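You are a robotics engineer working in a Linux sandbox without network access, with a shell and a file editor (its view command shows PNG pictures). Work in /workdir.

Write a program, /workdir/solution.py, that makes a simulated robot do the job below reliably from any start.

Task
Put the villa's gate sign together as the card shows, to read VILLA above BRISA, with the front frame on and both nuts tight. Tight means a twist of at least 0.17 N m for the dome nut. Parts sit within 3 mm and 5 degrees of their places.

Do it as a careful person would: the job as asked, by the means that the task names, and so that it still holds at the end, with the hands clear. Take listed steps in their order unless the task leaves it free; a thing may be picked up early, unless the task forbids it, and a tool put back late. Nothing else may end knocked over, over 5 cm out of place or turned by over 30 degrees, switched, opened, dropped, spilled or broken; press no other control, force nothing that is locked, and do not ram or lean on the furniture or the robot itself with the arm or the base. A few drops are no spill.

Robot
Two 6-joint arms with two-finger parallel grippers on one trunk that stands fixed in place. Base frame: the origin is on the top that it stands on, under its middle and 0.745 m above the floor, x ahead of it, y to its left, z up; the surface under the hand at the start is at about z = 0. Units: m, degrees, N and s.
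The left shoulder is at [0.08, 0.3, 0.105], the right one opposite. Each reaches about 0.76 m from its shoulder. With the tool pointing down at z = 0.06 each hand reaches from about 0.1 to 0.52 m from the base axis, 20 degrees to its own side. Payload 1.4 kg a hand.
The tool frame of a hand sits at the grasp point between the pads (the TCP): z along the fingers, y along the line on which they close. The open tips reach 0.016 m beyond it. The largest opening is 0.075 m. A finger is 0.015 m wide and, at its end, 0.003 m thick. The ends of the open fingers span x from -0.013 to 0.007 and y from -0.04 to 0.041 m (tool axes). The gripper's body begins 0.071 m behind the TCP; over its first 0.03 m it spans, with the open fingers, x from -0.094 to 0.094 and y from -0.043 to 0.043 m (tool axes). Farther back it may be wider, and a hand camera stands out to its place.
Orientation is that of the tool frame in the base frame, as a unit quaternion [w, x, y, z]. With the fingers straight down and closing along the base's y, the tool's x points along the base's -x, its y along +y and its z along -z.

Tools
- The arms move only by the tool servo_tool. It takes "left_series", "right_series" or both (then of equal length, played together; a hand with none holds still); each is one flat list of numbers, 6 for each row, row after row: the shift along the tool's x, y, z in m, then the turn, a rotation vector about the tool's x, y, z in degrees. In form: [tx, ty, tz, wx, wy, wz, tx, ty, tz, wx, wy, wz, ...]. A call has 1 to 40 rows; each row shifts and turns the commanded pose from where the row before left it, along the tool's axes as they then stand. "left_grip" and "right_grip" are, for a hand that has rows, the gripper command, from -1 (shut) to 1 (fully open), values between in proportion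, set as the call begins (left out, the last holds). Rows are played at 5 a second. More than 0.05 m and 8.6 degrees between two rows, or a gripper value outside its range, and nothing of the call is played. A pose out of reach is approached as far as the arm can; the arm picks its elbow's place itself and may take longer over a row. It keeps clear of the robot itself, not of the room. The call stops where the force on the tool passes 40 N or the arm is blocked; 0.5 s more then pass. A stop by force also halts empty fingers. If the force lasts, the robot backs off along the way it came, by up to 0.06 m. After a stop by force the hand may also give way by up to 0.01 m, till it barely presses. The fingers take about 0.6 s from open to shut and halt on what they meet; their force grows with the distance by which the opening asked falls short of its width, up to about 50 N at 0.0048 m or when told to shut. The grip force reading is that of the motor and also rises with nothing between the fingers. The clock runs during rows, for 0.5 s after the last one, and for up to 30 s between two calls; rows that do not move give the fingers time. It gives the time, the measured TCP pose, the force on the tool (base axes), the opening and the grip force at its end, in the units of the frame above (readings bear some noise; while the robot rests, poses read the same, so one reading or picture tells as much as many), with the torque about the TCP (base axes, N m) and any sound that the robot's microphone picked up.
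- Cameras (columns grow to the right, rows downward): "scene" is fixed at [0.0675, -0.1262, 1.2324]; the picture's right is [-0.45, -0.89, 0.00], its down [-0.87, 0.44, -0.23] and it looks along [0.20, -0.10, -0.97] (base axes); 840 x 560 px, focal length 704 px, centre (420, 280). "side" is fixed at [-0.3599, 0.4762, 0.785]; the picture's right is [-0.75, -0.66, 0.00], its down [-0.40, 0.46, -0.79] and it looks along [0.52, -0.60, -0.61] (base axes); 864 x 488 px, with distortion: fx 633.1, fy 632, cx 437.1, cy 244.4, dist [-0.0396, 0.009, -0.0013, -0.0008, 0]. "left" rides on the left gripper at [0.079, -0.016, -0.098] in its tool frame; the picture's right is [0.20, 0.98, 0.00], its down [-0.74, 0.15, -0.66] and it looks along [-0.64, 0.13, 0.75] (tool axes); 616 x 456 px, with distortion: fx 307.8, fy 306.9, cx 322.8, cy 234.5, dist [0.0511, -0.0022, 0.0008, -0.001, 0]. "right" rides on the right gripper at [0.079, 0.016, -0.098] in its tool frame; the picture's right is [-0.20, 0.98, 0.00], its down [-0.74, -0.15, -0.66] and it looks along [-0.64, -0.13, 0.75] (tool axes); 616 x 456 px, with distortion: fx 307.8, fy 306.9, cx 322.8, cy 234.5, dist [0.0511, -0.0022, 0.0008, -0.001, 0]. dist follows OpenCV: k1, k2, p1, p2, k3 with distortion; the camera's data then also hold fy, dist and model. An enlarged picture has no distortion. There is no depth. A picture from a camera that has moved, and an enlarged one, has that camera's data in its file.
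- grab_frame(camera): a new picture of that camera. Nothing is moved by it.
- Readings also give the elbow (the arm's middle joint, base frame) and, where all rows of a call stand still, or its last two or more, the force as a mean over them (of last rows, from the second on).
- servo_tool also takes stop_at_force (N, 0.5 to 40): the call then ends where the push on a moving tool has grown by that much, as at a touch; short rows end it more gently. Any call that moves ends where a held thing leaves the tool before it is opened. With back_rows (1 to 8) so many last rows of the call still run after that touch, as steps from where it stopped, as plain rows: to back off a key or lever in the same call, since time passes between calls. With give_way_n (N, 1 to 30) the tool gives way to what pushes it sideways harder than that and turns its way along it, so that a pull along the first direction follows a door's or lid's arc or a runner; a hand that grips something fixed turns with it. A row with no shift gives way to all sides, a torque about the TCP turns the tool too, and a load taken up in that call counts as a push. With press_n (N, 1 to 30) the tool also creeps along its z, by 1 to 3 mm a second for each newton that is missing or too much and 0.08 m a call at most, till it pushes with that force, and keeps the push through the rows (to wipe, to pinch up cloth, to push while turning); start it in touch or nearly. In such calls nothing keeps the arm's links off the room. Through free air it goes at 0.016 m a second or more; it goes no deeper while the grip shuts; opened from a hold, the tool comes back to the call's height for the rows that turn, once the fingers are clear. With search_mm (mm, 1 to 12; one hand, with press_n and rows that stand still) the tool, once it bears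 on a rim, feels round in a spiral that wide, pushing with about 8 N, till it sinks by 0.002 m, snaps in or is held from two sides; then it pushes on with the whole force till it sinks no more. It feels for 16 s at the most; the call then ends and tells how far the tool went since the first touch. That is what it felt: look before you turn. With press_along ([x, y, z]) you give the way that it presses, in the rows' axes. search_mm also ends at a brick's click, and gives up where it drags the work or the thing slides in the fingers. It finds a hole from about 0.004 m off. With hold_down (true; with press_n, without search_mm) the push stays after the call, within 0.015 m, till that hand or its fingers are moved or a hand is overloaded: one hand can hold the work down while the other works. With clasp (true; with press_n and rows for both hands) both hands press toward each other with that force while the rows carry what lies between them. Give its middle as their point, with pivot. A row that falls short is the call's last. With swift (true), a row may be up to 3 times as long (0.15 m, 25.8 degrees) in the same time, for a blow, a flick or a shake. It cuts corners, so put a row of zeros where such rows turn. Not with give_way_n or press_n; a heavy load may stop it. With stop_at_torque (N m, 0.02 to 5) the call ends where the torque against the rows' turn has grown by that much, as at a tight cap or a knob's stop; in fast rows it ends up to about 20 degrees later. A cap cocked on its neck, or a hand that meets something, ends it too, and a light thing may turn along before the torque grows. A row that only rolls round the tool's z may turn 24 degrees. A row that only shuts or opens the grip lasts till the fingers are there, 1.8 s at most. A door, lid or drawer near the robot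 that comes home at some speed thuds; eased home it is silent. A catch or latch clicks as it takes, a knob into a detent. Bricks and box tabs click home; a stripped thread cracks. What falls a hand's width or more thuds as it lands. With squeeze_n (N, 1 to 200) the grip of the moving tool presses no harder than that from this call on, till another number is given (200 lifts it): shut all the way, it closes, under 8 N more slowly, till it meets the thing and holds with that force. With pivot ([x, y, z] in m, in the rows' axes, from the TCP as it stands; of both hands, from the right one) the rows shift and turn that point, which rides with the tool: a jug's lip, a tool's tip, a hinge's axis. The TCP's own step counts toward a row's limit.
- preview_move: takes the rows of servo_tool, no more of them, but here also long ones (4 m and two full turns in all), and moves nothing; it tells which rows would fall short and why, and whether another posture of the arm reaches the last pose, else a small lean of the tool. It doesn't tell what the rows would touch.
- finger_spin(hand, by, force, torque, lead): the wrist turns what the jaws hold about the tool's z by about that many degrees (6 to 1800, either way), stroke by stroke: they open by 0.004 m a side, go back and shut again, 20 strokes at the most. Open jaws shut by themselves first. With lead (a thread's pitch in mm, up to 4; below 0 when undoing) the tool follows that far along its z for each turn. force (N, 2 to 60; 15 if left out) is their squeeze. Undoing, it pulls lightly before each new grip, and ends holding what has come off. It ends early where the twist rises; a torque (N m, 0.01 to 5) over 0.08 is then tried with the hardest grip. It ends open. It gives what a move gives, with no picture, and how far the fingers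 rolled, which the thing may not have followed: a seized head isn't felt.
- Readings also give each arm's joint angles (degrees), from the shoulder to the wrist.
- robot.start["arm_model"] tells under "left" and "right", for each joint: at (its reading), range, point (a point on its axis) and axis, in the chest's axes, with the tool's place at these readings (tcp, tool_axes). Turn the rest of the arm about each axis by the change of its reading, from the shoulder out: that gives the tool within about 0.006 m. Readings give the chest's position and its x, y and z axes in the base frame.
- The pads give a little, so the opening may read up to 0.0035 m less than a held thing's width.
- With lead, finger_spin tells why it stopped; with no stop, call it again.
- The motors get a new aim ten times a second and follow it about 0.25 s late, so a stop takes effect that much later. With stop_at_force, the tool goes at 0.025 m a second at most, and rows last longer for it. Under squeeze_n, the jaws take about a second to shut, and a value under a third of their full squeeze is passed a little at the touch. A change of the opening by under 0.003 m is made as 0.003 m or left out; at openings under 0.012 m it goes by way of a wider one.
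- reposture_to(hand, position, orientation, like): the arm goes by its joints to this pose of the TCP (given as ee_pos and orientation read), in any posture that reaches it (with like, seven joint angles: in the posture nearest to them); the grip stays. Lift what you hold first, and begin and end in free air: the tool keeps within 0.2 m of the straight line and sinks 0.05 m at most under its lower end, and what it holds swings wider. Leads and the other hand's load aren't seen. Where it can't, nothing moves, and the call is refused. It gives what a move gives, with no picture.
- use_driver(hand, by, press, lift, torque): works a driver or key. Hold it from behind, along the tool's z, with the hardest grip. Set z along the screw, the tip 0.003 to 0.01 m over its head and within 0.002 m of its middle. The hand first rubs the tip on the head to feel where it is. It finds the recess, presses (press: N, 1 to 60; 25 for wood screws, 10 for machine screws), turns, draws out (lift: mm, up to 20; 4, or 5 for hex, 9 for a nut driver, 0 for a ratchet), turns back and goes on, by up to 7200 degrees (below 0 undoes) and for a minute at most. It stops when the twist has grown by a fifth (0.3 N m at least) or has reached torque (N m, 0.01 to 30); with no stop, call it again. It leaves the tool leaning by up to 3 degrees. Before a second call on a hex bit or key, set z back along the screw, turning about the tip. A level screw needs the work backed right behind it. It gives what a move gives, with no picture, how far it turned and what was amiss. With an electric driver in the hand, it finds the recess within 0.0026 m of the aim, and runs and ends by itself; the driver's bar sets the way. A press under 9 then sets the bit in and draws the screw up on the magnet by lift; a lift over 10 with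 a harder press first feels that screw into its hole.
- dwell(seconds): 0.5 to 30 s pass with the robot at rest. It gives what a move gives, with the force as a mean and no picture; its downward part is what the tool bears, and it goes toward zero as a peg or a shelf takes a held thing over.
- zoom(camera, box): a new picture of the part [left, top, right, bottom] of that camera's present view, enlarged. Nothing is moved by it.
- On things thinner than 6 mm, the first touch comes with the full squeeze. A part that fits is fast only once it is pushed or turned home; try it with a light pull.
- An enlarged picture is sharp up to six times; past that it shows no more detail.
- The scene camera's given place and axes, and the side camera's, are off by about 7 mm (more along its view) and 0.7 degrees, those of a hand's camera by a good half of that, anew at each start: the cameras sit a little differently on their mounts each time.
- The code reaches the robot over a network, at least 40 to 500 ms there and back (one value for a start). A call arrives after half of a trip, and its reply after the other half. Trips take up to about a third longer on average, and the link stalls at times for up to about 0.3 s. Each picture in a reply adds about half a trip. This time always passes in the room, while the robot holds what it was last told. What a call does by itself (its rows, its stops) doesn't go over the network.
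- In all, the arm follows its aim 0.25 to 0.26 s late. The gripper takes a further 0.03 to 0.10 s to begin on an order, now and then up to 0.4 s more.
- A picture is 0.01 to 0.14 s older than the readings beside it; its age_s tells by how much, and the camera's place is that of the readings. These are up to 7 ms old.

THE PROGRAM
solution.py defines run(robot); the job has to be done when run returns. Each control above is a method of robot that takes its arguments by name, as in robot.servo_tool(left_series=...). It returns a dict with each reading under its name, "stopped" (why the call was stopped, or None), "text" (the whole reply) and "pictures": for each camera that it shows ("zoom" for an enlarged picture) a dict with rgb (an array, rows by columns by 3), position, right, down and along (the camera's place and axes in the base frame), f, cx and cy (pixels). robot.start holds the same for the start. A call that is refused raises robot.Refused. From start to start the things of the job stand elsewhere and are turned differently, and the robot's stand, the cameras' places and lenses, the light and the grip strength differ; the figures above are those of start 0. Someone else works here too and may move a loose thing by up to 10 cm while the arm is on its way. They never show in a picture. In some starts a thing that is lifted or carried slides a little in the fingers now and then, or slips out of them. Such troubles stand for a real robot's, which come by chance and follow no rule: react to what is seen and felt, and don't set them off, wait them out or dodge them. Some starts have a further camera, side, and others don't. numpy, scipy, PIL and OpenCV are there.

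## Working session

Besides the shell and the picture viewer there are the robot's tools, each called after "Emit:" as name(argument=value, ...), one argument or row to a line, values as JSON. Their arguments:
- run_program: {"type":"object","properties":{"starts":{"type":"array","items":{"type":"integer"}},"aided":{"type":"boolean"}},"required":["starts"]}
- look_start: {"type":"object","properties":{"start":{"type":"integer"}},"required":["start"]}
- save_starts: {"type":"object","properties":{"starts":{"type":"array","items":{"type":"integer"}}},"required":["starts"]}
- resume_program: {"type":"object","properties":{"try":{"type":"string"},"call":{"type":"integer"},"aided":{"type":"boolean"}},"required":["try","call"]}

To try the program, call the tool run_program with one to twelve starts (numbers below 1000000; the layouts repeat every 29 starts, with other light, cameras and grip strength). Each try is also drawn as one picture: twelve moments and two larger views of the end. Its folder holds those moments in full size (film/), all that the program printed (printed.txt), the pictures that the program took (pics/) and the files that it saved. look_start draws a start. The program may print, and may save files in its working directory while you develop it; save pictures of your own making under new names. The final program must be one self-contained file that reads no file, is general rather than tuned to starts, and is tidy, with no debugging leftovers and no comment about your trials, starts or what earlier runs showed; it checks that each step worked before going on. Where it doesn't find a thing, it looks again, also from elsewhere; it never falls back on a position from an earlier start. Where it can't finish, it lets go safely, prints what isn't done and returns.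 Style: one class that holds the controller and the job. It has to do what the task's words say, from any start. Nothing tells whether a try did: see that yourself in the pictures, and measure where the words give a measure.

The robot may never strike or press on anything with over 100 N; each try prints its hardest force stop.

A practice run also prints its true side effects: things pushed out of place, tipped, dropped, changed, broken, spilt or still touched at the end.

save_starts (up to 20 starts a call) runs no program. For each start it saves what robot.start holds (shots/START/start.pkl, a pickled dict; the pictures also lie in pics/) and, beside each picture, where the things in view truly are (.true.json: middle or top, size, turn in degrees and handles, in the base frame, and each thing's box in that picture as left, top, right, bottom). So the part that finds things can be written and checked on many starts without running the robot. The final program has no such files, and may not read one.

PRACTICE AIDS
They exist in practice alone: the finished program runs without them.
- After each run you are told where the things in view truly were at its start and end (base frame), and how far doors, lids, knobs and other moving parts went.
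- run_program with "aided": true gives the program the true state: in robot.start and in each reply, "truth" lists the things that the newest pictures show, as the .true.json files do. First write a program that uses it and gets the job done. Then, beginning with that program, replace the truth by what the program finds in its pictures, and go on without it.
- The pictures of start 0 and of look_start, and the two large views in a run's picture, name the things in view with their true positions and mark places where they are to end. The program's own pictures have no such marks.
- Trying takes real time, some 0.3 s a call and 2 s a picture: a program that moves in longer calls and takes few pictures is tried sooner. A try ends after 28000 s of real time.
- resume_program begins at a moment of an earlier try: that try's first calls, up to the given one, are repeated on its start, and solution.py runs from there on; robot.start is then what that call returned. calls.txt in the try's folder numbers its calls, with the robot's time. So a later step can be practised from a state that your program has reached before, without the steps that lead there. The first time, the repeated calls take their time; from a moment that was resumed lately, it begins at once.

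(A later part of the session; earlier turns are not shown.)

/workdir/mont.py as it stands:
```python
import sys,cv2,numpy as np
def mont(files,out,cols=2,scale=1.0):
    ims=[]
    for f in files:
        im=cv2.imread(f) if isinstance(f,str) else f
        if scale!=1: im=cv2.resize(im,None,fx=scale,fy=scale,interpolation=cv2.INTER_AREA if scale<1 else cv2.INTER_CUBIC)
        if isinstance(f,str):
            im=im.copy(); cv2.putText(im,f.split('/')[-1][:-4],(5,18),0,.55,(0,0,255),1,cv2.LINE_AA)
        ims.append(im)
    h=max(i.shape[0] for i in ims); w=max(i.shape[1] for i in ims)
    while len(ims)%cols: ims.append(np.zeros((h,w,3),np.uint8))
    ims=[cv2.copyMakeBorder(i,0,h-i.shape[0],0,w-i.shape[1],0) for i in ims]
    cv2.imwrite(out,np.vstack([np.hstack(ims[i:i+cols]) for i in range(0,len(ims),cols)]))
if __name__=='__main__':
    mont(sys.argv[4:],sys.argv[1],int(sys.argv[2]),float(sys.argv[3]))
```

Emit:
run_program(
  starts=[857663,761100,677610,934465,561700,412337,538216,271904,905121,66421,406620,764956],
)

```text
start 857663: the program ran to its end; ended at 1447 s after 776 calls; force stops 0; side effects: none; picture: runs/062_start857663/film.png
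truly, at the start (base frame, m): letter tile middle [0.131, -0.099, 0.005], turned 45.0 degrees; letter tile middle [0.507, 0.221, 0.005], turned -102.0 degrees; letter tile middle [0.508, 0.041, 0.005], turned -172.0 degrees; letter tile middle [0.525, 0.129, 0.005], turned 74.0 degrees; letter tile middle [0.173, 0.07, 0.005], turned 79.0 degrees; letter tile middle [0.158, 0.206, 0.005], turned 129.0 degrees; letter tile middle [0.328, -0.071, 0.005], turned -73.0 degrees; letter tile middle [0.257, -0.221, 0.005], turned 102.0 degrees; letter tile middle [0.22, 0.318, 0.005], turned 14.0 degrees; letter tile middle [0.327, 0.449, 0.005], turned -172.0 degrees; front frame middle [0.5, -0.148, 0.017], turned -95.0 degrees; dome nut middle [0.45, 0.353, 0.009], turned -164.0 degrees; dome nut middle [0.543, 0.336, 0.009], turned -93.0 degrees; clay flower pot middle [0.405, -0.37, 0.038], turned -90.0 degrees; sign back middle [0.334, 0.15, 0.013], turned -90.0 degrees; frame rest middle [0.5, -0.148, 0.007], turned -95.0 degrees
truly, at the end (base frame, m): letter tile middle [0.354, 0.211, 0.008], turned -90.0 degrees; letter tile middle [0.286, 0.149, 0.008], turned -90.0 degrees; letter tile middle [0.353, 0.121, 0.008], turned -90.0 degrees; letter tile middle [0.353, 0.151, 0.008], turned -90.0 degrees; letter tile middle [0.286, 0.089, 0.008], turned -90.0 degrees; letter tile middle [0.286, 0.211, 0.008], turned -90.0 degrees; letter tile middle [0.286, 0.179, 0.008], turned -90.0 degrees; letter tile middle [0.354, 0.181, 0.008], turned -90.0 degrees; letter tile middle [0.287, 0.119, 0.008], turned -90.0 degrees; letter tile middle [0.353, 0.09, 0.008], turned -90.0 degrees; front frame middle [0.32, 0.151, 0.015], turned 90.0 degrees; dome nut middle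 [0.32, 0.05, 0.027], turned -31.0 degrees; dome nut middle [0.319, 0.25, 0.027], turned -161.0 degrees
The sign is together and both nuts are tight.

start 761100: the program ran to its end; ended at 1375 s after 724 calls; force stops 0; side effects: none; picture: runs/062_start761100/film.png
truly, at the start (base frame, m): letter tile middle [0.168, -0.145, 0.005], turned 117.0 degrees; letter tile middle [0.153, 0.248, 0.005], turned 78.0 degrees; letter tile middle [0.496, 0.125, 0.005], turned -37.0 degrees; letter tile middle [0.545, 0.369, 0.005], turned -36.0 degrees; letter tile middle [0.194, -0.052, 0.005], turned -122.0 degrees; letter tile middle [0.189, 0.424, 0.005], turned 35.0 degrees; letter tile middle [0.32, -0.277, 0.005], turned -179.0 degrees; letter tile middle [0.307, -0.179, 0.005], turned -117.0 degrees; letter tile middle [0.11, 0.5, 0.005], turned -73.0 degrees; letter tile middle [0.468, 0.246, 0.005], turned -121.0 degrees; front frame middle [0.523, -0.08, 0.017], turned -86.0 degrees; dome nut middle [0.441, 0.371, 0.009], turned -96.0 degrees; dome nut middle [0.409, 0.42, 0.009], turned -121.0 degrees; clay flower pot middle [0.405, -0.37, 0.038], turned -90.0 degrees; sign back middle [0.334, 0.15, 0.013], turned -90.0 degrees; frame rest middle [0.523, -0.08, 0.007], turned -86.0 degrees
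truly, at the end (base frame, m): letter tile middle [0.353, 0.211, 0.008], turned -90.0 degrees; letter tile middle [0.286, 0.152, 0.008], turned -90.0 degrees; letter tile middle [0.353, 0.119, 0.008], turned -90.0 degrees; letter tile middle [0.352, 0.149, 0.008], turned -90.0 degrees; letter tile middle [0.353, 0.089, 0.008], turned -90.0 degrees; letter tile middle [0.286, 0.212, 0.008], turned -90.0 degrees; letter tile middle [0.286, 0.182, 0.008], turned -90.0 degrees; letter tile middle [0.353, 0.179, 0.008], turned -90.0 degrees; letter tile middle [0.285, 0.122, 0.008], turned -90.0 degrees; letter tile middle [0.285, 0.09, 0.008], turned -90.0 degrees; front frame middle [0.319, 0.15, 0.015], turned 89.0 degrees; dome nut middle [0.319, 0.05, 0.027], turned 25.0 degrees; dome nut middle [0.32, 0.25, 0.027], turned 15.0 degrees
Setback: the tile is not where it was
The sign is together and both nuts are tight.

start 677610: the program ran to its end; ended at 1344 s after 605 calls; force stops 0; side effects: none; picture: runs/062_start677610/film.png
truly, at the start (base frame, m): letter tile middle [0.198, -0.484, 0.005], turned 64.0 degrees; letter tile middle [0.489, 0.007, 0.005], turned -6.0 degrees; letter tile middle [0.316, -0.286, 0.005], turned 69.0 degrees; letter tile middle [0.346, 0.203, 0.005], turned -86.0 degrees; letter tile middle [0.298, -0.476, 0.005], turned -175.0 degrees; letter tile middle [0.472, 0.303, 0.005], turned -55.0 degrees; letter tile middle [0.199, -0.347, 0.005], turned 67.0 degrees; letter tile middle [0.156, -0.101, 0.005], turned 37.0 degrees; letter tile middle [0.152, 0.056, 0.005], turned -67.0 degrees; letter tile middle [0.502, 0.221, 0.005], turned -52.0 degrees; front frame middle [0.534, -0.34, 0.017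], turned -93.0 degrees; dome nut middle [0.514, 0.154, 0.009], turned -92.0 degrees; dome nut middle [0.408, 0.147, 0.009], turned 22.0 degrees; clay flower pot middle [0.435, 0.45, 0.043], turned -90.0 degrees; frame rest middle [0.534, -0.34, 0.007], turned -93.0 degrees; sign back middle [0.334, -0.05, 0.013], turned -90.0 degrees
truly, at the end (base frame, m): letter tile middle [0.353, 0.011, 0.008], turned -90.0 degrees; letter tile middle [0.353, -0.019, 0.008], turned -90.0 degrees; letter tile middle [0.354, -0.049, 0.008], turned -90.0 degrees; letter tile middle [0.354, -0.079, 0.008], turned -90.0 degrees; letter tile middle [0.287, -0.111, 0.008], turned -90.0 degrees; letter tile middle [0.286, 0.011, 0.008], turned -90.0 degrees; letter tile middle [0.286, -0.021, 0.008], turned -90.0 degrees; letter tile middle [0.287, -0.051, 0.008], turned -90.0 degrees; letter tile middle [0.286, -0.081, 0.008], turned -90.0 degrees; letter tile middle [0.354, -0.109, 0.008], turned -90.0 degrees; front frame middle [0.32, -0.049, 0.015], turned -90.0 degrees; dome nut middle [0.321, -0.15, 0.027], turned 3.0 degrees; dome nut middle [0.319, 0.05, 0.027], turned -15.0 degrees
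The sign is together and both nuts are tight.

start 934465: the program ran to its end; ended at 1612 s after 751 calls; force stops 0; side effects: none; picture: runs/062_start934465/film.png
truly, at the start (base frame, m): letter tile middle [0.371, -0.327, 0.005], turned 119.0 degrees; letter tile middle [0.494, -0.006, 0.005], turned -96.0 degrees; letter tile middle [0.276, -0.205, 0.005], turned 26.0 degrees; letter tile middle [0.255, 0.378, 0.005], turned -94.0 degrees; letter tile middle [0.139, 0.105, 0.005], turned -8.0 degrees; letter tile middle [0.438, 0.45, 0.005], turned -28.0 degrees; letter tile middle [0.199, -0.172, 0.005], turned -135.0 degrees; letter tile middle [0.366, -0.185, 0.005], turned 155.0 degrees; letter tile middle [0.511, 0.065, 0.005], turned 86.0 degrees; letter tile middle [0.484, 0.227, 0.005], turned 18.0 degrees; front frame middle [0.543, -0.234, 0.017], turned -95.0 degrees; dome nut middle [0.485, 0.114, 0.009], turned -71.0 degrees; dome nut middle [0.345, 0.274, 0.009], turned -123.0 degrees; clay flower pot middle [0.405, -0.47, 0.038], turned -90.0 degrees; frame rest middle [0.543, -0.234, 0.007], turned -95.0 degrees; clay flower pot middle [0.435, 0.55, 0.043], turned -90.0 degrees
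truly, at the end (base frame, m): letter tile middle [0.353, 0.11, 0.008], turned -90.0 degrees; letter tile middle [0.353, 0.08, 0.008], turned -90.0 degrees; letter tile middle [0.353, 0.049, 0.008], turned -90.0 degrees; letter tile middle [0.353, 0.019, 0.008], turned -90.0 degrees; letter tile middle [0.286, -0.011, 0.008], turned -90.0 degrees; letter tile middle [0.286, 0.111, 0.008], turned -90.0 degrees; letter tile middle [0.286, 0.08, 0.008], turned -90.0 degrees; letter tile middle [0.286, 0.049, 0.008], turned -90.0 degrees; letter tile middle [0.286, 0.019, 0.008], turned -90.0 degrees; letter tile middle [0.353, -0.011, 0.008], turned -90.0 degrees; front frame middle [0.319, 0.05, 0.015], turned 90.0 degrees; dome nut middle [0.32, -0.05, 0.027], turned 65.0 degrees; dome nut middle [0.32, 0.15, 0.027], turned 24.0 degrees
Setback: the left arm was stopped: stopped in row 10 (left hand): the held thing left the tool; the commanded pose is now the measured one
Setback: the right arm was stopped: stopped in row 34 (right hand): the held thing left the tool; the commanded pose is now the measured one
Setback: the right arm was stopped: stopped in row 9 (right hand): the held thing left the tool; the commanded pose is now the measured one
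The sign is together and both nuts are tight.

start 561700: the program ran to its end; ended at 1634 s after 874 calls; force stops 0; side effects: none; picture: runs/062_start561700/film.png
truly, at the start (base frame, m): letter tile middle [0.286, -0.223, 0.005], turned -18.0 degrees; letter tile middle [0.497, 0.175, 0.005], turned -139.0 degrees; letter tile middle [0.539, 0.018, 0.005], turned -159.0 degrees; letter tile middle [0.471, 0.503, 0.005], turned 111.0 degrees; letter tile middle [0.163, 0.055, 0.005], turned -125.0 degrees; letter tile middle [0.118, 0.468, 0.005], turned -160.0 degrees; letter tile middle [0.137, -0.244, 0.005], turned -17.0 degrees; letter tile middle [0.175, -0.142, 0.005], turned -157.0 degrees; letter tile middle [0.186, 0.323, 0.005], turned -109.0 degrees; letter tile middle [0.307, 0.299, 0.005], turned -22.0 degrees; front frame middle [0.468, -0.227, 0.017], turned -105.0 degrees; dome nut middle [0.398, 0.33, 0.009], turned 108.0 degrees; dome nut middle [0.47, 0.254, 0.009], turned -77.0 degrees; clay flower pot middle [0.405, -0.42, 0.038], turned -90.0 degrees; frame rest middle [0.468, -0.227, 0.007], turned -105.0 degrees; sign back middle [0.334, 0.1, 0.013], turned -90.0 degrees
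truly, at the end (base frame, m): letter tile middle [0.354, 0.159, 0.008], turned -90.0 degrees; letter tile middle [0.354, 0.129, 0.008], turned -90.0 degrees; letter tile middle [0.353, 0.099, 0.008], turned -90.0 degrees; letter tile middle [0.353, 0.069, 0.008], turned -90.0 degrees; letter tile middle [0.353, 0.039, 0.008], turned -90.0 degrees; letter tile middle [0.287, 0.16, 0.008], turned -90.0 degrees; letter tile middle [0.287, 0.129, 0.008], turned -90.0 degrees; letter tile middle [0.286, 0.099, 0.008], turned -90.0 degrees; letter tile middle [0.287, 0.069, 0.008], turned -90.0 degrees; letter tile middle [0.287, 0.039, 0.008], turned -90.0 degrees; front frame middle [0.32, 0.101, 0.015], turned -91.0 degrees; dome nut middle [0.32, 0.0, 0.027], turned 27.0 degrees; dome nut middle [0.321, 0.2, 0.027], turned 80.0 degrees
Setback: the fingers do not get down to the tile
Setback: the nut is not where it was
Setback: the left arm was stopped: stopped in row 6 (left hand): the held thing left the tool; the commanded pose is now the measured one
Setback: the left arm was stopped: stopped in row 10 (left hand): the held thing left the tool; the commanded pose is now the measured one
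Setback: the left arm was stopped: stopped in row 8 (left hand): the held thing left the tool; the commanded pose is now the measured one
The sign is together and both nuts are tight.

start 412337: the program ran to its end; ended at 1420 s after 757 calls; force stops 0; side effects: none; picture: runs/062_start412337/film.png
truly, at the start (base frame, m): letter tile middle [0.331, -0.378, 0.005], turned 52.0 degrees; letter tile middle [0.224, 0.16, 0.005], turned -95.0 degrees; letter tile middle [0.221, -0.417, 0.005], turned -128.0 degrees; letter tile middle [0.08, 0.137, 0.005], turned -26.0 degrees; letter tile middle [0.137, -0.065, 0.005], turned -160.0 degrees; letter tile middle [0.235, 0.37, 0.005], turned 149.0 degrees; letter tile middle [0.493, -0.04, 0.005], turned 65.0 degrees; letter tile middle [0.156, -0.231, 0.005], turned 127.0 degrees; letter tile middle [0.31, 0.156, 0.005], turned -131.0 degrees; letter tile middle [0.388, 0.349, 0.005], turned -138.0 degrees; front frame middle [0.518, -0.352, 0.017], turned -101.0 degrees; dome nut middle [0.383, 0.103, 0.009], turned -158.0 degrees; dome nut middle [0.435, 0.265, 0.009], turned -134.0 degrees; clay flower pot middle [0.435, 0.45, 0.043], turned -90.0 degrees; frame rest middle [0.518, -0.352, 0.007], turned -101.0 degrees; sign back middle [0.334, -0.05, 0.013], turned -90.0 degrees
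truly, at the end (base frame, m): letter tile middle [0.352, 0.01, 0.008], turned -90.0 degrees; letter tile middle [0.286, -0.051, 0.008], turned -90.0 degrees; letter tile middle [0.353, -0.05, 0.008], turned -90.0 degrees; letter tile middle [0.353, -0.08, 0.008], turned -90.0 degrees; letter tile middle [0.286, -0.111, 0.008], turned -90.0 degrees; letter tile middle [0.285, 0.01, 0.008], turned -90.0 degrees; letter tile middle [0.285, -0.021, 0.008], turned -90.0 degrees; letter tile middle [0.352, -0.02, 0.008], turned -90.0 degrees; letter tile middle [0.286, -0.081, 0.008], turned -90.0 degrees; letter tile middle [0.353, -0.11, 0.008], turned -90.0 degrees; front frame middle [0.319, -0.051, 0.015], turned 90.0 degrees; dome nut middle [0.319, 0.05, 0.027], turned 9.0 degrees; dome nut middle [0.32, -0.15, 0.027], turned -43.0 degrees
The sign is together and both nuts are tight.

start 538216: the program ran to its end; ended at 1444 s after 667 calls; force stops 0; side effects: none; picture: runs/062_start538216/film.png
truly, at the start (base frame, m): letter tile middle [0.279, -0.27, 0.005], turned -21.0 degrees; letter tile middle [0.336, 0.254, 0.005], turned 39.0 degrees; letter tile middle [0.191, -0.119, 0.005], turned -79.0 degrees; letter tile middle [0.171, -0.022, 0.005], turned -65.0 degrees; letter tile middle [0.533, -0.054, 0.005], turned -157.0 degrees; letter tile middle [0.192, 0.443, 0.005], turned 46.0 degrees; letter tile middle [0.049, -0.13, 0.005], turned -22.0 degrees; letter tile middle [0.22, -0.362, 0.005], turned 22.0 degrees; letter tile middle [0.527, 0.399, 0.005], turned 101.0 degrees; letter tile middle [0.531, 0.15, 0.005], turned 25.0 degrees; front frame middle [0.462, -0.269, 0.017], turned -80.0 degrees; dome nut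 middle [0.469, 0.118, 0.009], turned 0.0 degrees; dome nut middle [0.436, 0.3, 0.009], turned -45.0 degrees; frame rest middle [0.462, -0.269, 0.007], turned -80.0 degrees; clay flower pot middle [0.405, -0.47, 0.038], turned -90.0 degrees; clay flower pot middle [0.435, 0.55, 0.043], turned -90.0 degrees
truly, at the end (base frame, m): letter tile middle [0.353, 0.109, 0.008], turned -90.0 degrees; letter tile middle [0.353, 0.079, 0.008], turned -90.0 degrees; letter tile middle [0.354, 0.049, 0.008], turned -90.0 degrees; letter tile middle [0.354, 0.019, 0.008], turned -90.0 degrees; letter tile middle [0.286, -0.011, 0.008], turned -90.0 degrees; letter tile middle [0.286, 0.111, 0.008], turned -90.0 degrees; letter tile middle [0.287, 0.081, 0.008], turned -90.0 degrees; letter tile middle [0.287, 0.051, 0.008], turned -90.0 degrees; letter tile middle [0.286, 0.02, 0.008], turned -90.0 degrees; letter tile middle [0.354, -0.011, 0.008], turned -90.0 degrees; front frame middle [0.32, 0.049, 0.015], turned 89.0 degrees; dome nut middle [0.32, -0.05, 0.027], turned 140.0 degrees; dome nut middle [0.321, 0.15, 0.027], turned -77.0 degrees
The sign is together and both nuts are tight.

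start 271904: the program ran to its end; ended at 1277 s after 680 calls; force stops 0; side effects: none; picture: runs/062_start271904/film.png
truly, at the start (base frame, m): letter tile middle [0.096, -0.519, 0.005], turned -89.0 degrees; letter tile middle [0.446, 0.086, 0.005], turned -62.0 degrees; letter tile middle [0.12, -0.642, 0.005], turned -82.0 degrees; letter tile middle [0.318, 0.033, 0.005], turned -40.0 degrees; letter tile middle [0.184, -0.385, 0.005], turned -114.0 degrees; letter tile middle [0.182, -0.077, 0.005], turned 146.0 degrees; letter tile middle [0.482, -0.333, 0.005], turned -128.0 degrees; letter tile middle [0.33, -0.512, 0.005], turned 163.0 degrees; letter tile middle [0.086, 0.0, 0.005], turned 173.0 degrees; letter tile middle [0.45, -0.004, 0.005], turned 9.0 degrees; front frame middle [0.514, -0.538, 0.017], turned -94.0 degrees; dome nut middle [0.49, -0.136, 0.009], turned 3.0 degrees; dome nut middle [0.539, -0.016, 0.009], turned -134.0 degrees; clay flower pot middle [0.435, 0.25, 0.043], turned -90.0 degrees; sign back middle [0.334, -0.25, 0.013], turned -90.0 degrees; frame rest middle [0.514, -0.538, 0.007], turned -94.0 degrees
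truly, at the end (base frame, m): letter tile middle [0.354, -0.189, 0.008], turned -91.0 degrees; letter tile middle [0.286, -0.248, 0.008], turned -91.0 degrees; letter tile middle [0.354, -0.249, 0.008], turned -91.0 degrees; letter tile middle [0.353, -0.28, 0.008], turned -91.0 degrees; letter tile middle [0.286, -0.31, 0.008], turned -90.0 degrees; letter tile middle [0.287, -0.188, 0.008], turned -91.0 degrees; letter tile middle [0.286, -0.218, 0.008], turned -91.0 degrees; letter tile middle [0.354, -0.219, 0.008], turned -91.0 degrees; letter tile middle [0.286, -0.279, 0.008], turned -91.0 degrees; letter tile middle [0.353, -0.311, 0.008], turned -91.0 degrees; front frame middle [0.32, -0.25, 0.015], turned -91.0 degrees; dome nut middle [0.319, -0.35, 0.027], turned -59.0 degrees; dome nut middle [0.321, -0.15, 0.027], turned 176.0 degrees
Setback: the tile is not where it was
Setback: the frame has slid in the fingers
Setback: the right arm was stopped: stopped in row 12 (right hand): the held thing left the tool; the commanded pose is now the measured one
The sign is together and both nuts are tight.

start 905121: the program ran to its end; ended at 1290 s after 743 calls; force stops 0; side effects: none; picture: runs/062_start905121/film.png
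truly, at the start (base frame, m): letter tile middle [0.165, -0.503, 0.005], turned 124.0 degrees; letter tile middle [0.427, 0.095, 0.005], turned 5.0 degrees; letter tile middle [0.498, -0.183, 0.005], turned -74.0 degrees; letter tile middle [0.472, -0.08, 0.005], turned -71.0 degrees; letter tile middle [0.154, -0.286, 0.005], turned 139.0 degrees; letter tile middle [0.16, -0.023, 0.005], turned 64.0 degrees; letter tile middle [0.539, -0.277, 0.005], turned -97.0 degrees; letter tile middle [0.26, -0.416, 0.005], turned -6.0 degrees; letter tile middle [0.555, -0.025, 0.005], turned 74.0 degrees; letter tile middle [0.293, 0.259, 0.005], turned 130.0 degrees; front frame middle [0.478, -0.457, 0.017], turned -80.0 degrees; dome nut middle [0.464, 0.017, 0.009], turned -118.0 degrees; dome nut middle [0.313, 0.12, 0.009], turned 149.0 degrees; clay flower pot middle [0.435, 0.35, 0.043], turned -90.0 degrees; sign back middle [0.334, -0.15, 0.013], turned -90.0 degrees; frame rest middle [0.478, -0.457, 0.007], turned -80.0 degrees
truly, at the end (base frame, m): letter tile middle [0.353, -0.089, 0.008], turned -90.0 degrees; letter tile middle [0.286, -0.149, 0.008], turned -90.0 degrees; letter tile middle [0.353, -0.15, 0.008], turned -90.0 degrees; letter tile middle [0.353, -0.18, 0.008], turned -90.0 degrees; letter tile middle [0.286, -0.211, 0.008], turned -90.0 degrees; letter tile middle [0.286, -0.089, 0.008], turned -90.0 degrees; letter tile middle [0.286, -0.119, 0.008], turned -90.0 degrees; letter tile middle [0.353, -0.12, 0.008], turned -90.0 degrees; letter tile middle [0.286, -0.179, 0.008], turned -90.0 degrees; letter tile middle [0.353, -0.211, 0.008], turned -90.0 degrees; front frame middle [0.32, -0.151, 0.015], turned 90.0 degrees;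 dome nut middle [0.32, -0.051, 0.027], turned -143.0 degrees; dome nut middle [0.319, -0.251, 0.027], turned 74.0 degrees
The sign is together and both nuts are tight.

start 66421: the program ran to its end; ended at 1312 s after 685 calls; force stops 0; side effects: none; picture: runs/062_start66421/film.png
truly, at the start (base frame, m): letter tile middle [0.129, -0.146, 0.005], turned 27.0 degrees; letter tile middle [0.233, 0.35, 0.005], turned -30.0 degrees; letter tile middle [0.207, -0.329, 0.005], turned -25.0 degrees; letter tile middle [0.123, 0.085, 0.005], turned -85.0 degrees; letter tile middle [0.26, -0.149, 0.005], turned -117.0 degrees; letter tile middle [0.403, 0.384, 0.005], turned 15.0 degrees; letter tile middle [0.495, 0.086, 0.005], turned 162.0 degrees; letter tile middle [0.143, 0.019, 0.005], turned 146.0 degrees; letter tile middle [0.498, 0.194, 0.005], turned -15.0 degrees; letter tile middle [0.201, 0.249, 0.005], turned -128.0 degrees; front frame middle [0.423, -0.239, 0.017], turned -71.0 degrees; dome nut middle [0.553, 0.153, 0.009], turned 165.0 degrees; dome nut middle [0.443, 0.269, 0.009], turned -70.0 degrees; frame rest middle [0.423, -0.239, 0.007], turned -71.0 degrees; clay flower pot middle [0.405, -0.47, 0.038], turned -90.0 degrees; clay flower pot middle [0.435, 0.55, 0.043], turned -90.0 degrees
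truly, at the end (base frame, m): letter tile middle [0.352, 0.112, 0.008], turned -90.0 degrees; letter tile middle [0.352, 0.082, 0.008], turned -90.0 degrees; letter tile middle [0.352, 0.021, 0.008], turned -90.0 degrees; letter tile middle [0.352, 0.052, 0.008], turned -90.0 degrees; letter tile middle [0.352, -0.01, 0.008], turned -90.0 degrees; letter tile middle [0.285, 0.112, 0.008], turned -90.0 degrees; letter tile middle [0.285, 0.082, 0.008], turned -90.0 degrees; letter tile middle [0.285, 0.052, 0.008], turned -90.0 degrees; letter tile middle [0.285, 0.021, 0.008], turned -90.0 degrees; letter tile middle [0.285, -0.01, 0.008], turned -90.0 degrees; front frame middle [0.318, 0.051, 0.015], turned 90.0 degrees; dome nut middle [0.319, -0.049, 0.027], turned 92.0 degrees; dome nut middle [0.318, 0.151, 0.027], turned -108.0 degrees
The sign is together and both nuts are tight.

start 406620: the program ran to its end; ended at 1233 s after 662 calls; force stops 0; side effects: none; picture: runs/062_start406620/film.png
truly, at the start (base frame, m): letter tile middle [0.129, -0.146, 0.005], turned 27.0 degrees; letter tile middle [0.233, 0.35, 0.005], turned -30.0 degrees; letter tile middle [0.207, -0.329, 0.005], turned -25.0 degrees; letter tile middle [0.123, 0.085, 0.005], turned -85.0 degrees; letter tile middle [0.26, -0.149, 0.005], turned -117.0 degrees; letter tile middle [0.403, 0.384, 0.005], turned 15.0 degrees; letter tile middle [0.495, 0.086, 0.005], turned 162.0 degrees; letter tile middle [0.143, 0.019, 0.005], turned 146.0 degrees; letter tile middle [0.498, 0.194, 0.005], turned -15.0 degrees; letter tile middle [0.201, 0.249, 0.005], turned -128.0 degrees; front frame middle [0.423, -0.239, 0.017], turned -71.0 degrees; dome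 nut middle [0.553, 0.153, 0.009], turned 165.0 degrees; dome nut middle [0.443, 0.269, 0.009], turned -70.0 degrees; frame rest middle [0.423, -0.239, 0.007], turned -71.0 degrees; clay flower pot middle [0.405, -0.47, 0.038], turned -90.0 degrees; clay flower pot middle [0.435, 0.55, 0.043], turned -90.0 degrees
truly, at the end (base frame, m): letter tile middle [0.353, 0.111, 0.008], turned -90.0 degrees; letter tile middle [0.353, 0.081, 0.008], turned -90.0 degrees; letter tile middle [0.352, 0.02, 0.008], turned -90.0 degrees; letter tile middle [0.353, 0.051, 0.008], turned -90.0 degrees; letter tile middle [0.353, -0.011, 0.008], turned -90.0 degrees; letter tile middle [0.286, 0.112, 0.008], turned -90.0 degrees; letter tile middle [0.286, 0.082, 0.008], turned -90.0 degrees; letter tile middle [0.286, 0.052, 0.008], turned -90.0 degrees; letter tile middle [0.285, 0.022, 0.008], turned -90.0 degrees; letter tile middle [0.285, -0.011, 0.008], turned -90.0 degrees; front frame middle [0.319, 0.05, 0.015], turned 90.0 degrees; dome nut middle [0.319, -0.05, 0.027], turned 93.0 degrees; dome nut middle [0.319, 0.15, 0.027], turned -109.0 degrees
The sign is together and both nuts are tight.

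start 764956: the program ran to its end; ended at 1450 s after 706 calls; force stops 0; side effects: none; picture: runs/062_start764956/film.png
truly, at the start (base frame, m): letter tile middle [0.505, 0.092, 0.005], turned 46.0 degrees; letter tile middle [0.418, 0.481, 0.005], turned 174.0 degrees; letter tile middle [0.495, -0.021, 0.005], turned -94.0 degrees; letter tile middle [0.469, 0.168, 0.005], turned -56.0 degrees; letter tile middle [0.106, -0.146, 0.005], turned 56.0 degrees; letter tile middle [0.288, 0.408, 0.005], turned -96.0 degrees; letter tile middle [0.185, -0.162, 0.005], turned 152.0 degrees; letter tile middle [0.183, 0.001, 0.005], turned 17.0 degrees; letter tile middle [0.179, 0.195, 0.005], turned 176.0 degrees; letter tile middle [0.147, 0.46, 0.005], turned -142.0 degrees; front frame middle [0.525, -0.123, 0.017], turned -80.0 degrees; dome nut middle [0.416, 0.337, 0.009], turned 161.0 degrees; dome nut middle [0.511, 0.31, 0.009], turned -132.0 degrees; clay flower pot middle [0.405, -0.37, 0.038], turned -90.0 degrees; sign back middle [0.334, 0.15, 0.013], turned -90.0 degrees; frame rest middle [0.525, -0.123, 0.007], turned -80.0 degrees
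truly, at the end (base frame, m): letter tile middle [0.353, 0.211, 0.008], turned -90.0 degrees; letter tile middle [0.286, 0.152, 0.008], turned -90.0 degrees; letter tile middle [0.353, 0.121, 0.008], turned -90.0 degrees; letter tile middle [0.353, 0.151, 0.008], turned -90.0 degrees; letter tile middle [0.285, 0.091, 0.008], turned -90.0 degrees; letter tile middle [0.286, 0.212, 0.008], turned -90.0 degrees; letter tile middle [0.286, 0.182, 0.008], turned -90.0 degrees; letter tile middle [0.353, 0.181, 0.008], turned -90.0 degrees; letter tile middle [0.286, 0.122, 0.008], turned -90.0 degrees; letter tile middle [0.353, 0.089, 0.008], turned -90.0 degrees; front frame middle [0.319, 0.15, 0.015], turned -90.0 degrees; dome nut middle [0.32, 0.25, 0.027], turned 130.0 degrees; dome nut middle [0.319, 0.05, 0.027], turned 7.0 degrees
Setback: the tile is not where it was
Setback: the right arm was stopped: right hand out of reach, approached as far as the arm can
The sign is together and both nuts are tight.
```

```bash
cd /workdir; cmp solution.py keep/v12_final.py && echo same; export PYTHONPATH=.:$PYTHONPATH; cat /tmp/m.py; python3 /tmp/m.py 062; for d in runs/062_*; do echo $d; cat $d/printed.txt | cut -c1-140; done; grep -n "#" solution.py | grep -v "# ----" | cut -c1-160
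```

```text
same
import cv2,glob,sys,numpy as np
from mont import mont
ims=[]
for d in sorted(glob.glob(f'runs/{sys.argv[1]}_start*')):
    big=cv2.imread(d+'/film.png')[600:,:640].astype(int)
    m=(big[...,0]>200)&(big[...,2]>200)&(big[...,1]<80); y,x=np.median(np.argwhere(m),0).astype(int)
    im=cv2.imread(sorted(glob.glob(d+'/film/11_*'))[0]); r=52
    c=cv2.resize(im[y-r:y+r,x-r:x+r],None,fx=4.2,fy=4.2,interpolation=cv2.INTER_LANCZOS4)
    cv2.putText(c,d.split('start')[1],(4,20),0,.7,(0,0,255),2); ims.append(c)
mont(ims,'view/a.png',4)
runs/062_start271904
Setback: the tile is not where it was
Setback: the frame has slid in the fingers
Setback: the right arm was stopped: stopped in row 12 (right hand): the held thing left the tool; the commanded pose is now the measured one
The sign is together and both nuts are tight.
runs/062_start406620
The sign is together and both nuts are tight.
runs/062_start412337
The sign is together and both nuts are tight.
runs/062_start538216
The sign is together and both nuts are tight.
runs/062_start561700
Setback: the fingers do not get down to the tile
Setback: the nut is not where it was
Setback: the left arm was stopped: stopped in row 6 (left hand): the held thing left the tool; the commanded pose is now the measured one
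Setback: the left arm was stopped: stopped in row 10 (left hand): the held thing left the tool; the commanded pose is now the measured one
Setback: the left arm was stopped: stopped in row 8 (left hand): the held thing left the tool; the commanded pose is now the measured one
The sign is together and both nuts are tight.
runs/062_start66421
The sign is together and both nuts are tight.
runs/062_start677610
The sign is together and both nuts are tight.
runs/062_start761100
Setback: the tile is not where it was
The sign is together and both nuts are tight.
runs/062_start764956
Setback: the tile is not where it was
Setback: the right arm was stopped: right hand out of reach, approached as far as the arm can
The sign is together and both nuts are tight.
runs/062_start857663
The sign is together and both nuts are tight.
runs/062_start905121
The sign is together and both nuts are tight.
runs/062_start934465
Setback: the left arm was stopped: stopped in row 10 (left hand): the held thing left the tool; the commanded pose is now the measured one
Setback: the right arm was stopped: stopped in row 34 (right hand): the held thing left the tool; the commanded pose is now the measured one
Setback: the right arm was stopped: stopped in row 9 (right hand): the held thing left the tool; the commanded pose is now the measured one
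The sign is together and both nuts are tight.
171:# A model of a part is a function of the eye's place. It gives points on edges, their directions and their colour cue.
339:# How a part may look: half the size of the template, its step, the turns to try, the ground, the coloured polygons.
633:TIGHT = 0.37  # N m beyond the wrist's friction: twice what is asked, as the reading is rough
722:# Doubt about an arm before it has seen anything: joint zeros, place of its base, place of its fingertips.
724:ODD = 25  # squared standard deviations beyond which a sighting is not believed
725:# Every joint ends a move coming from the side of RUN_UP, so that friction and backlash always leave the same lag.
```

View /workdir/view/a.png

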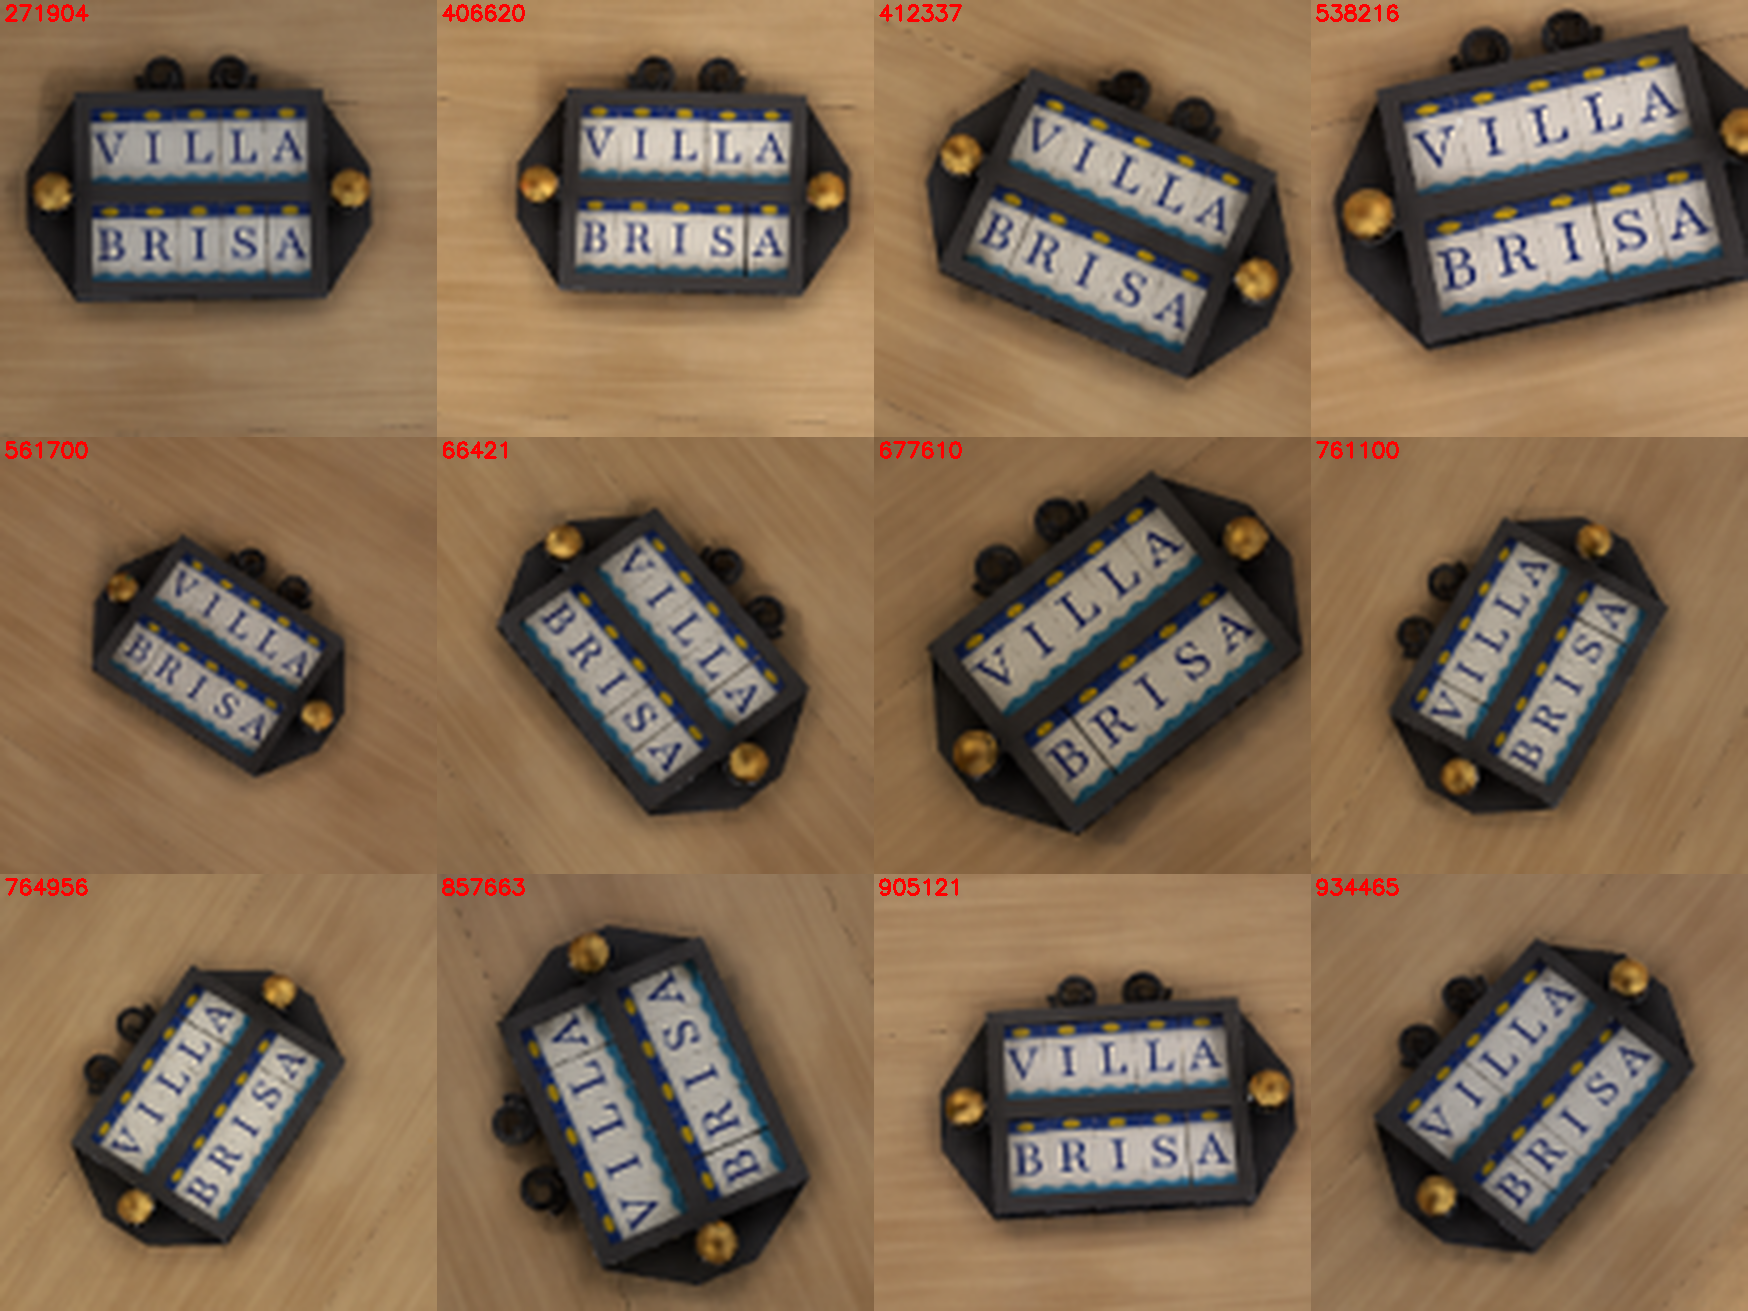

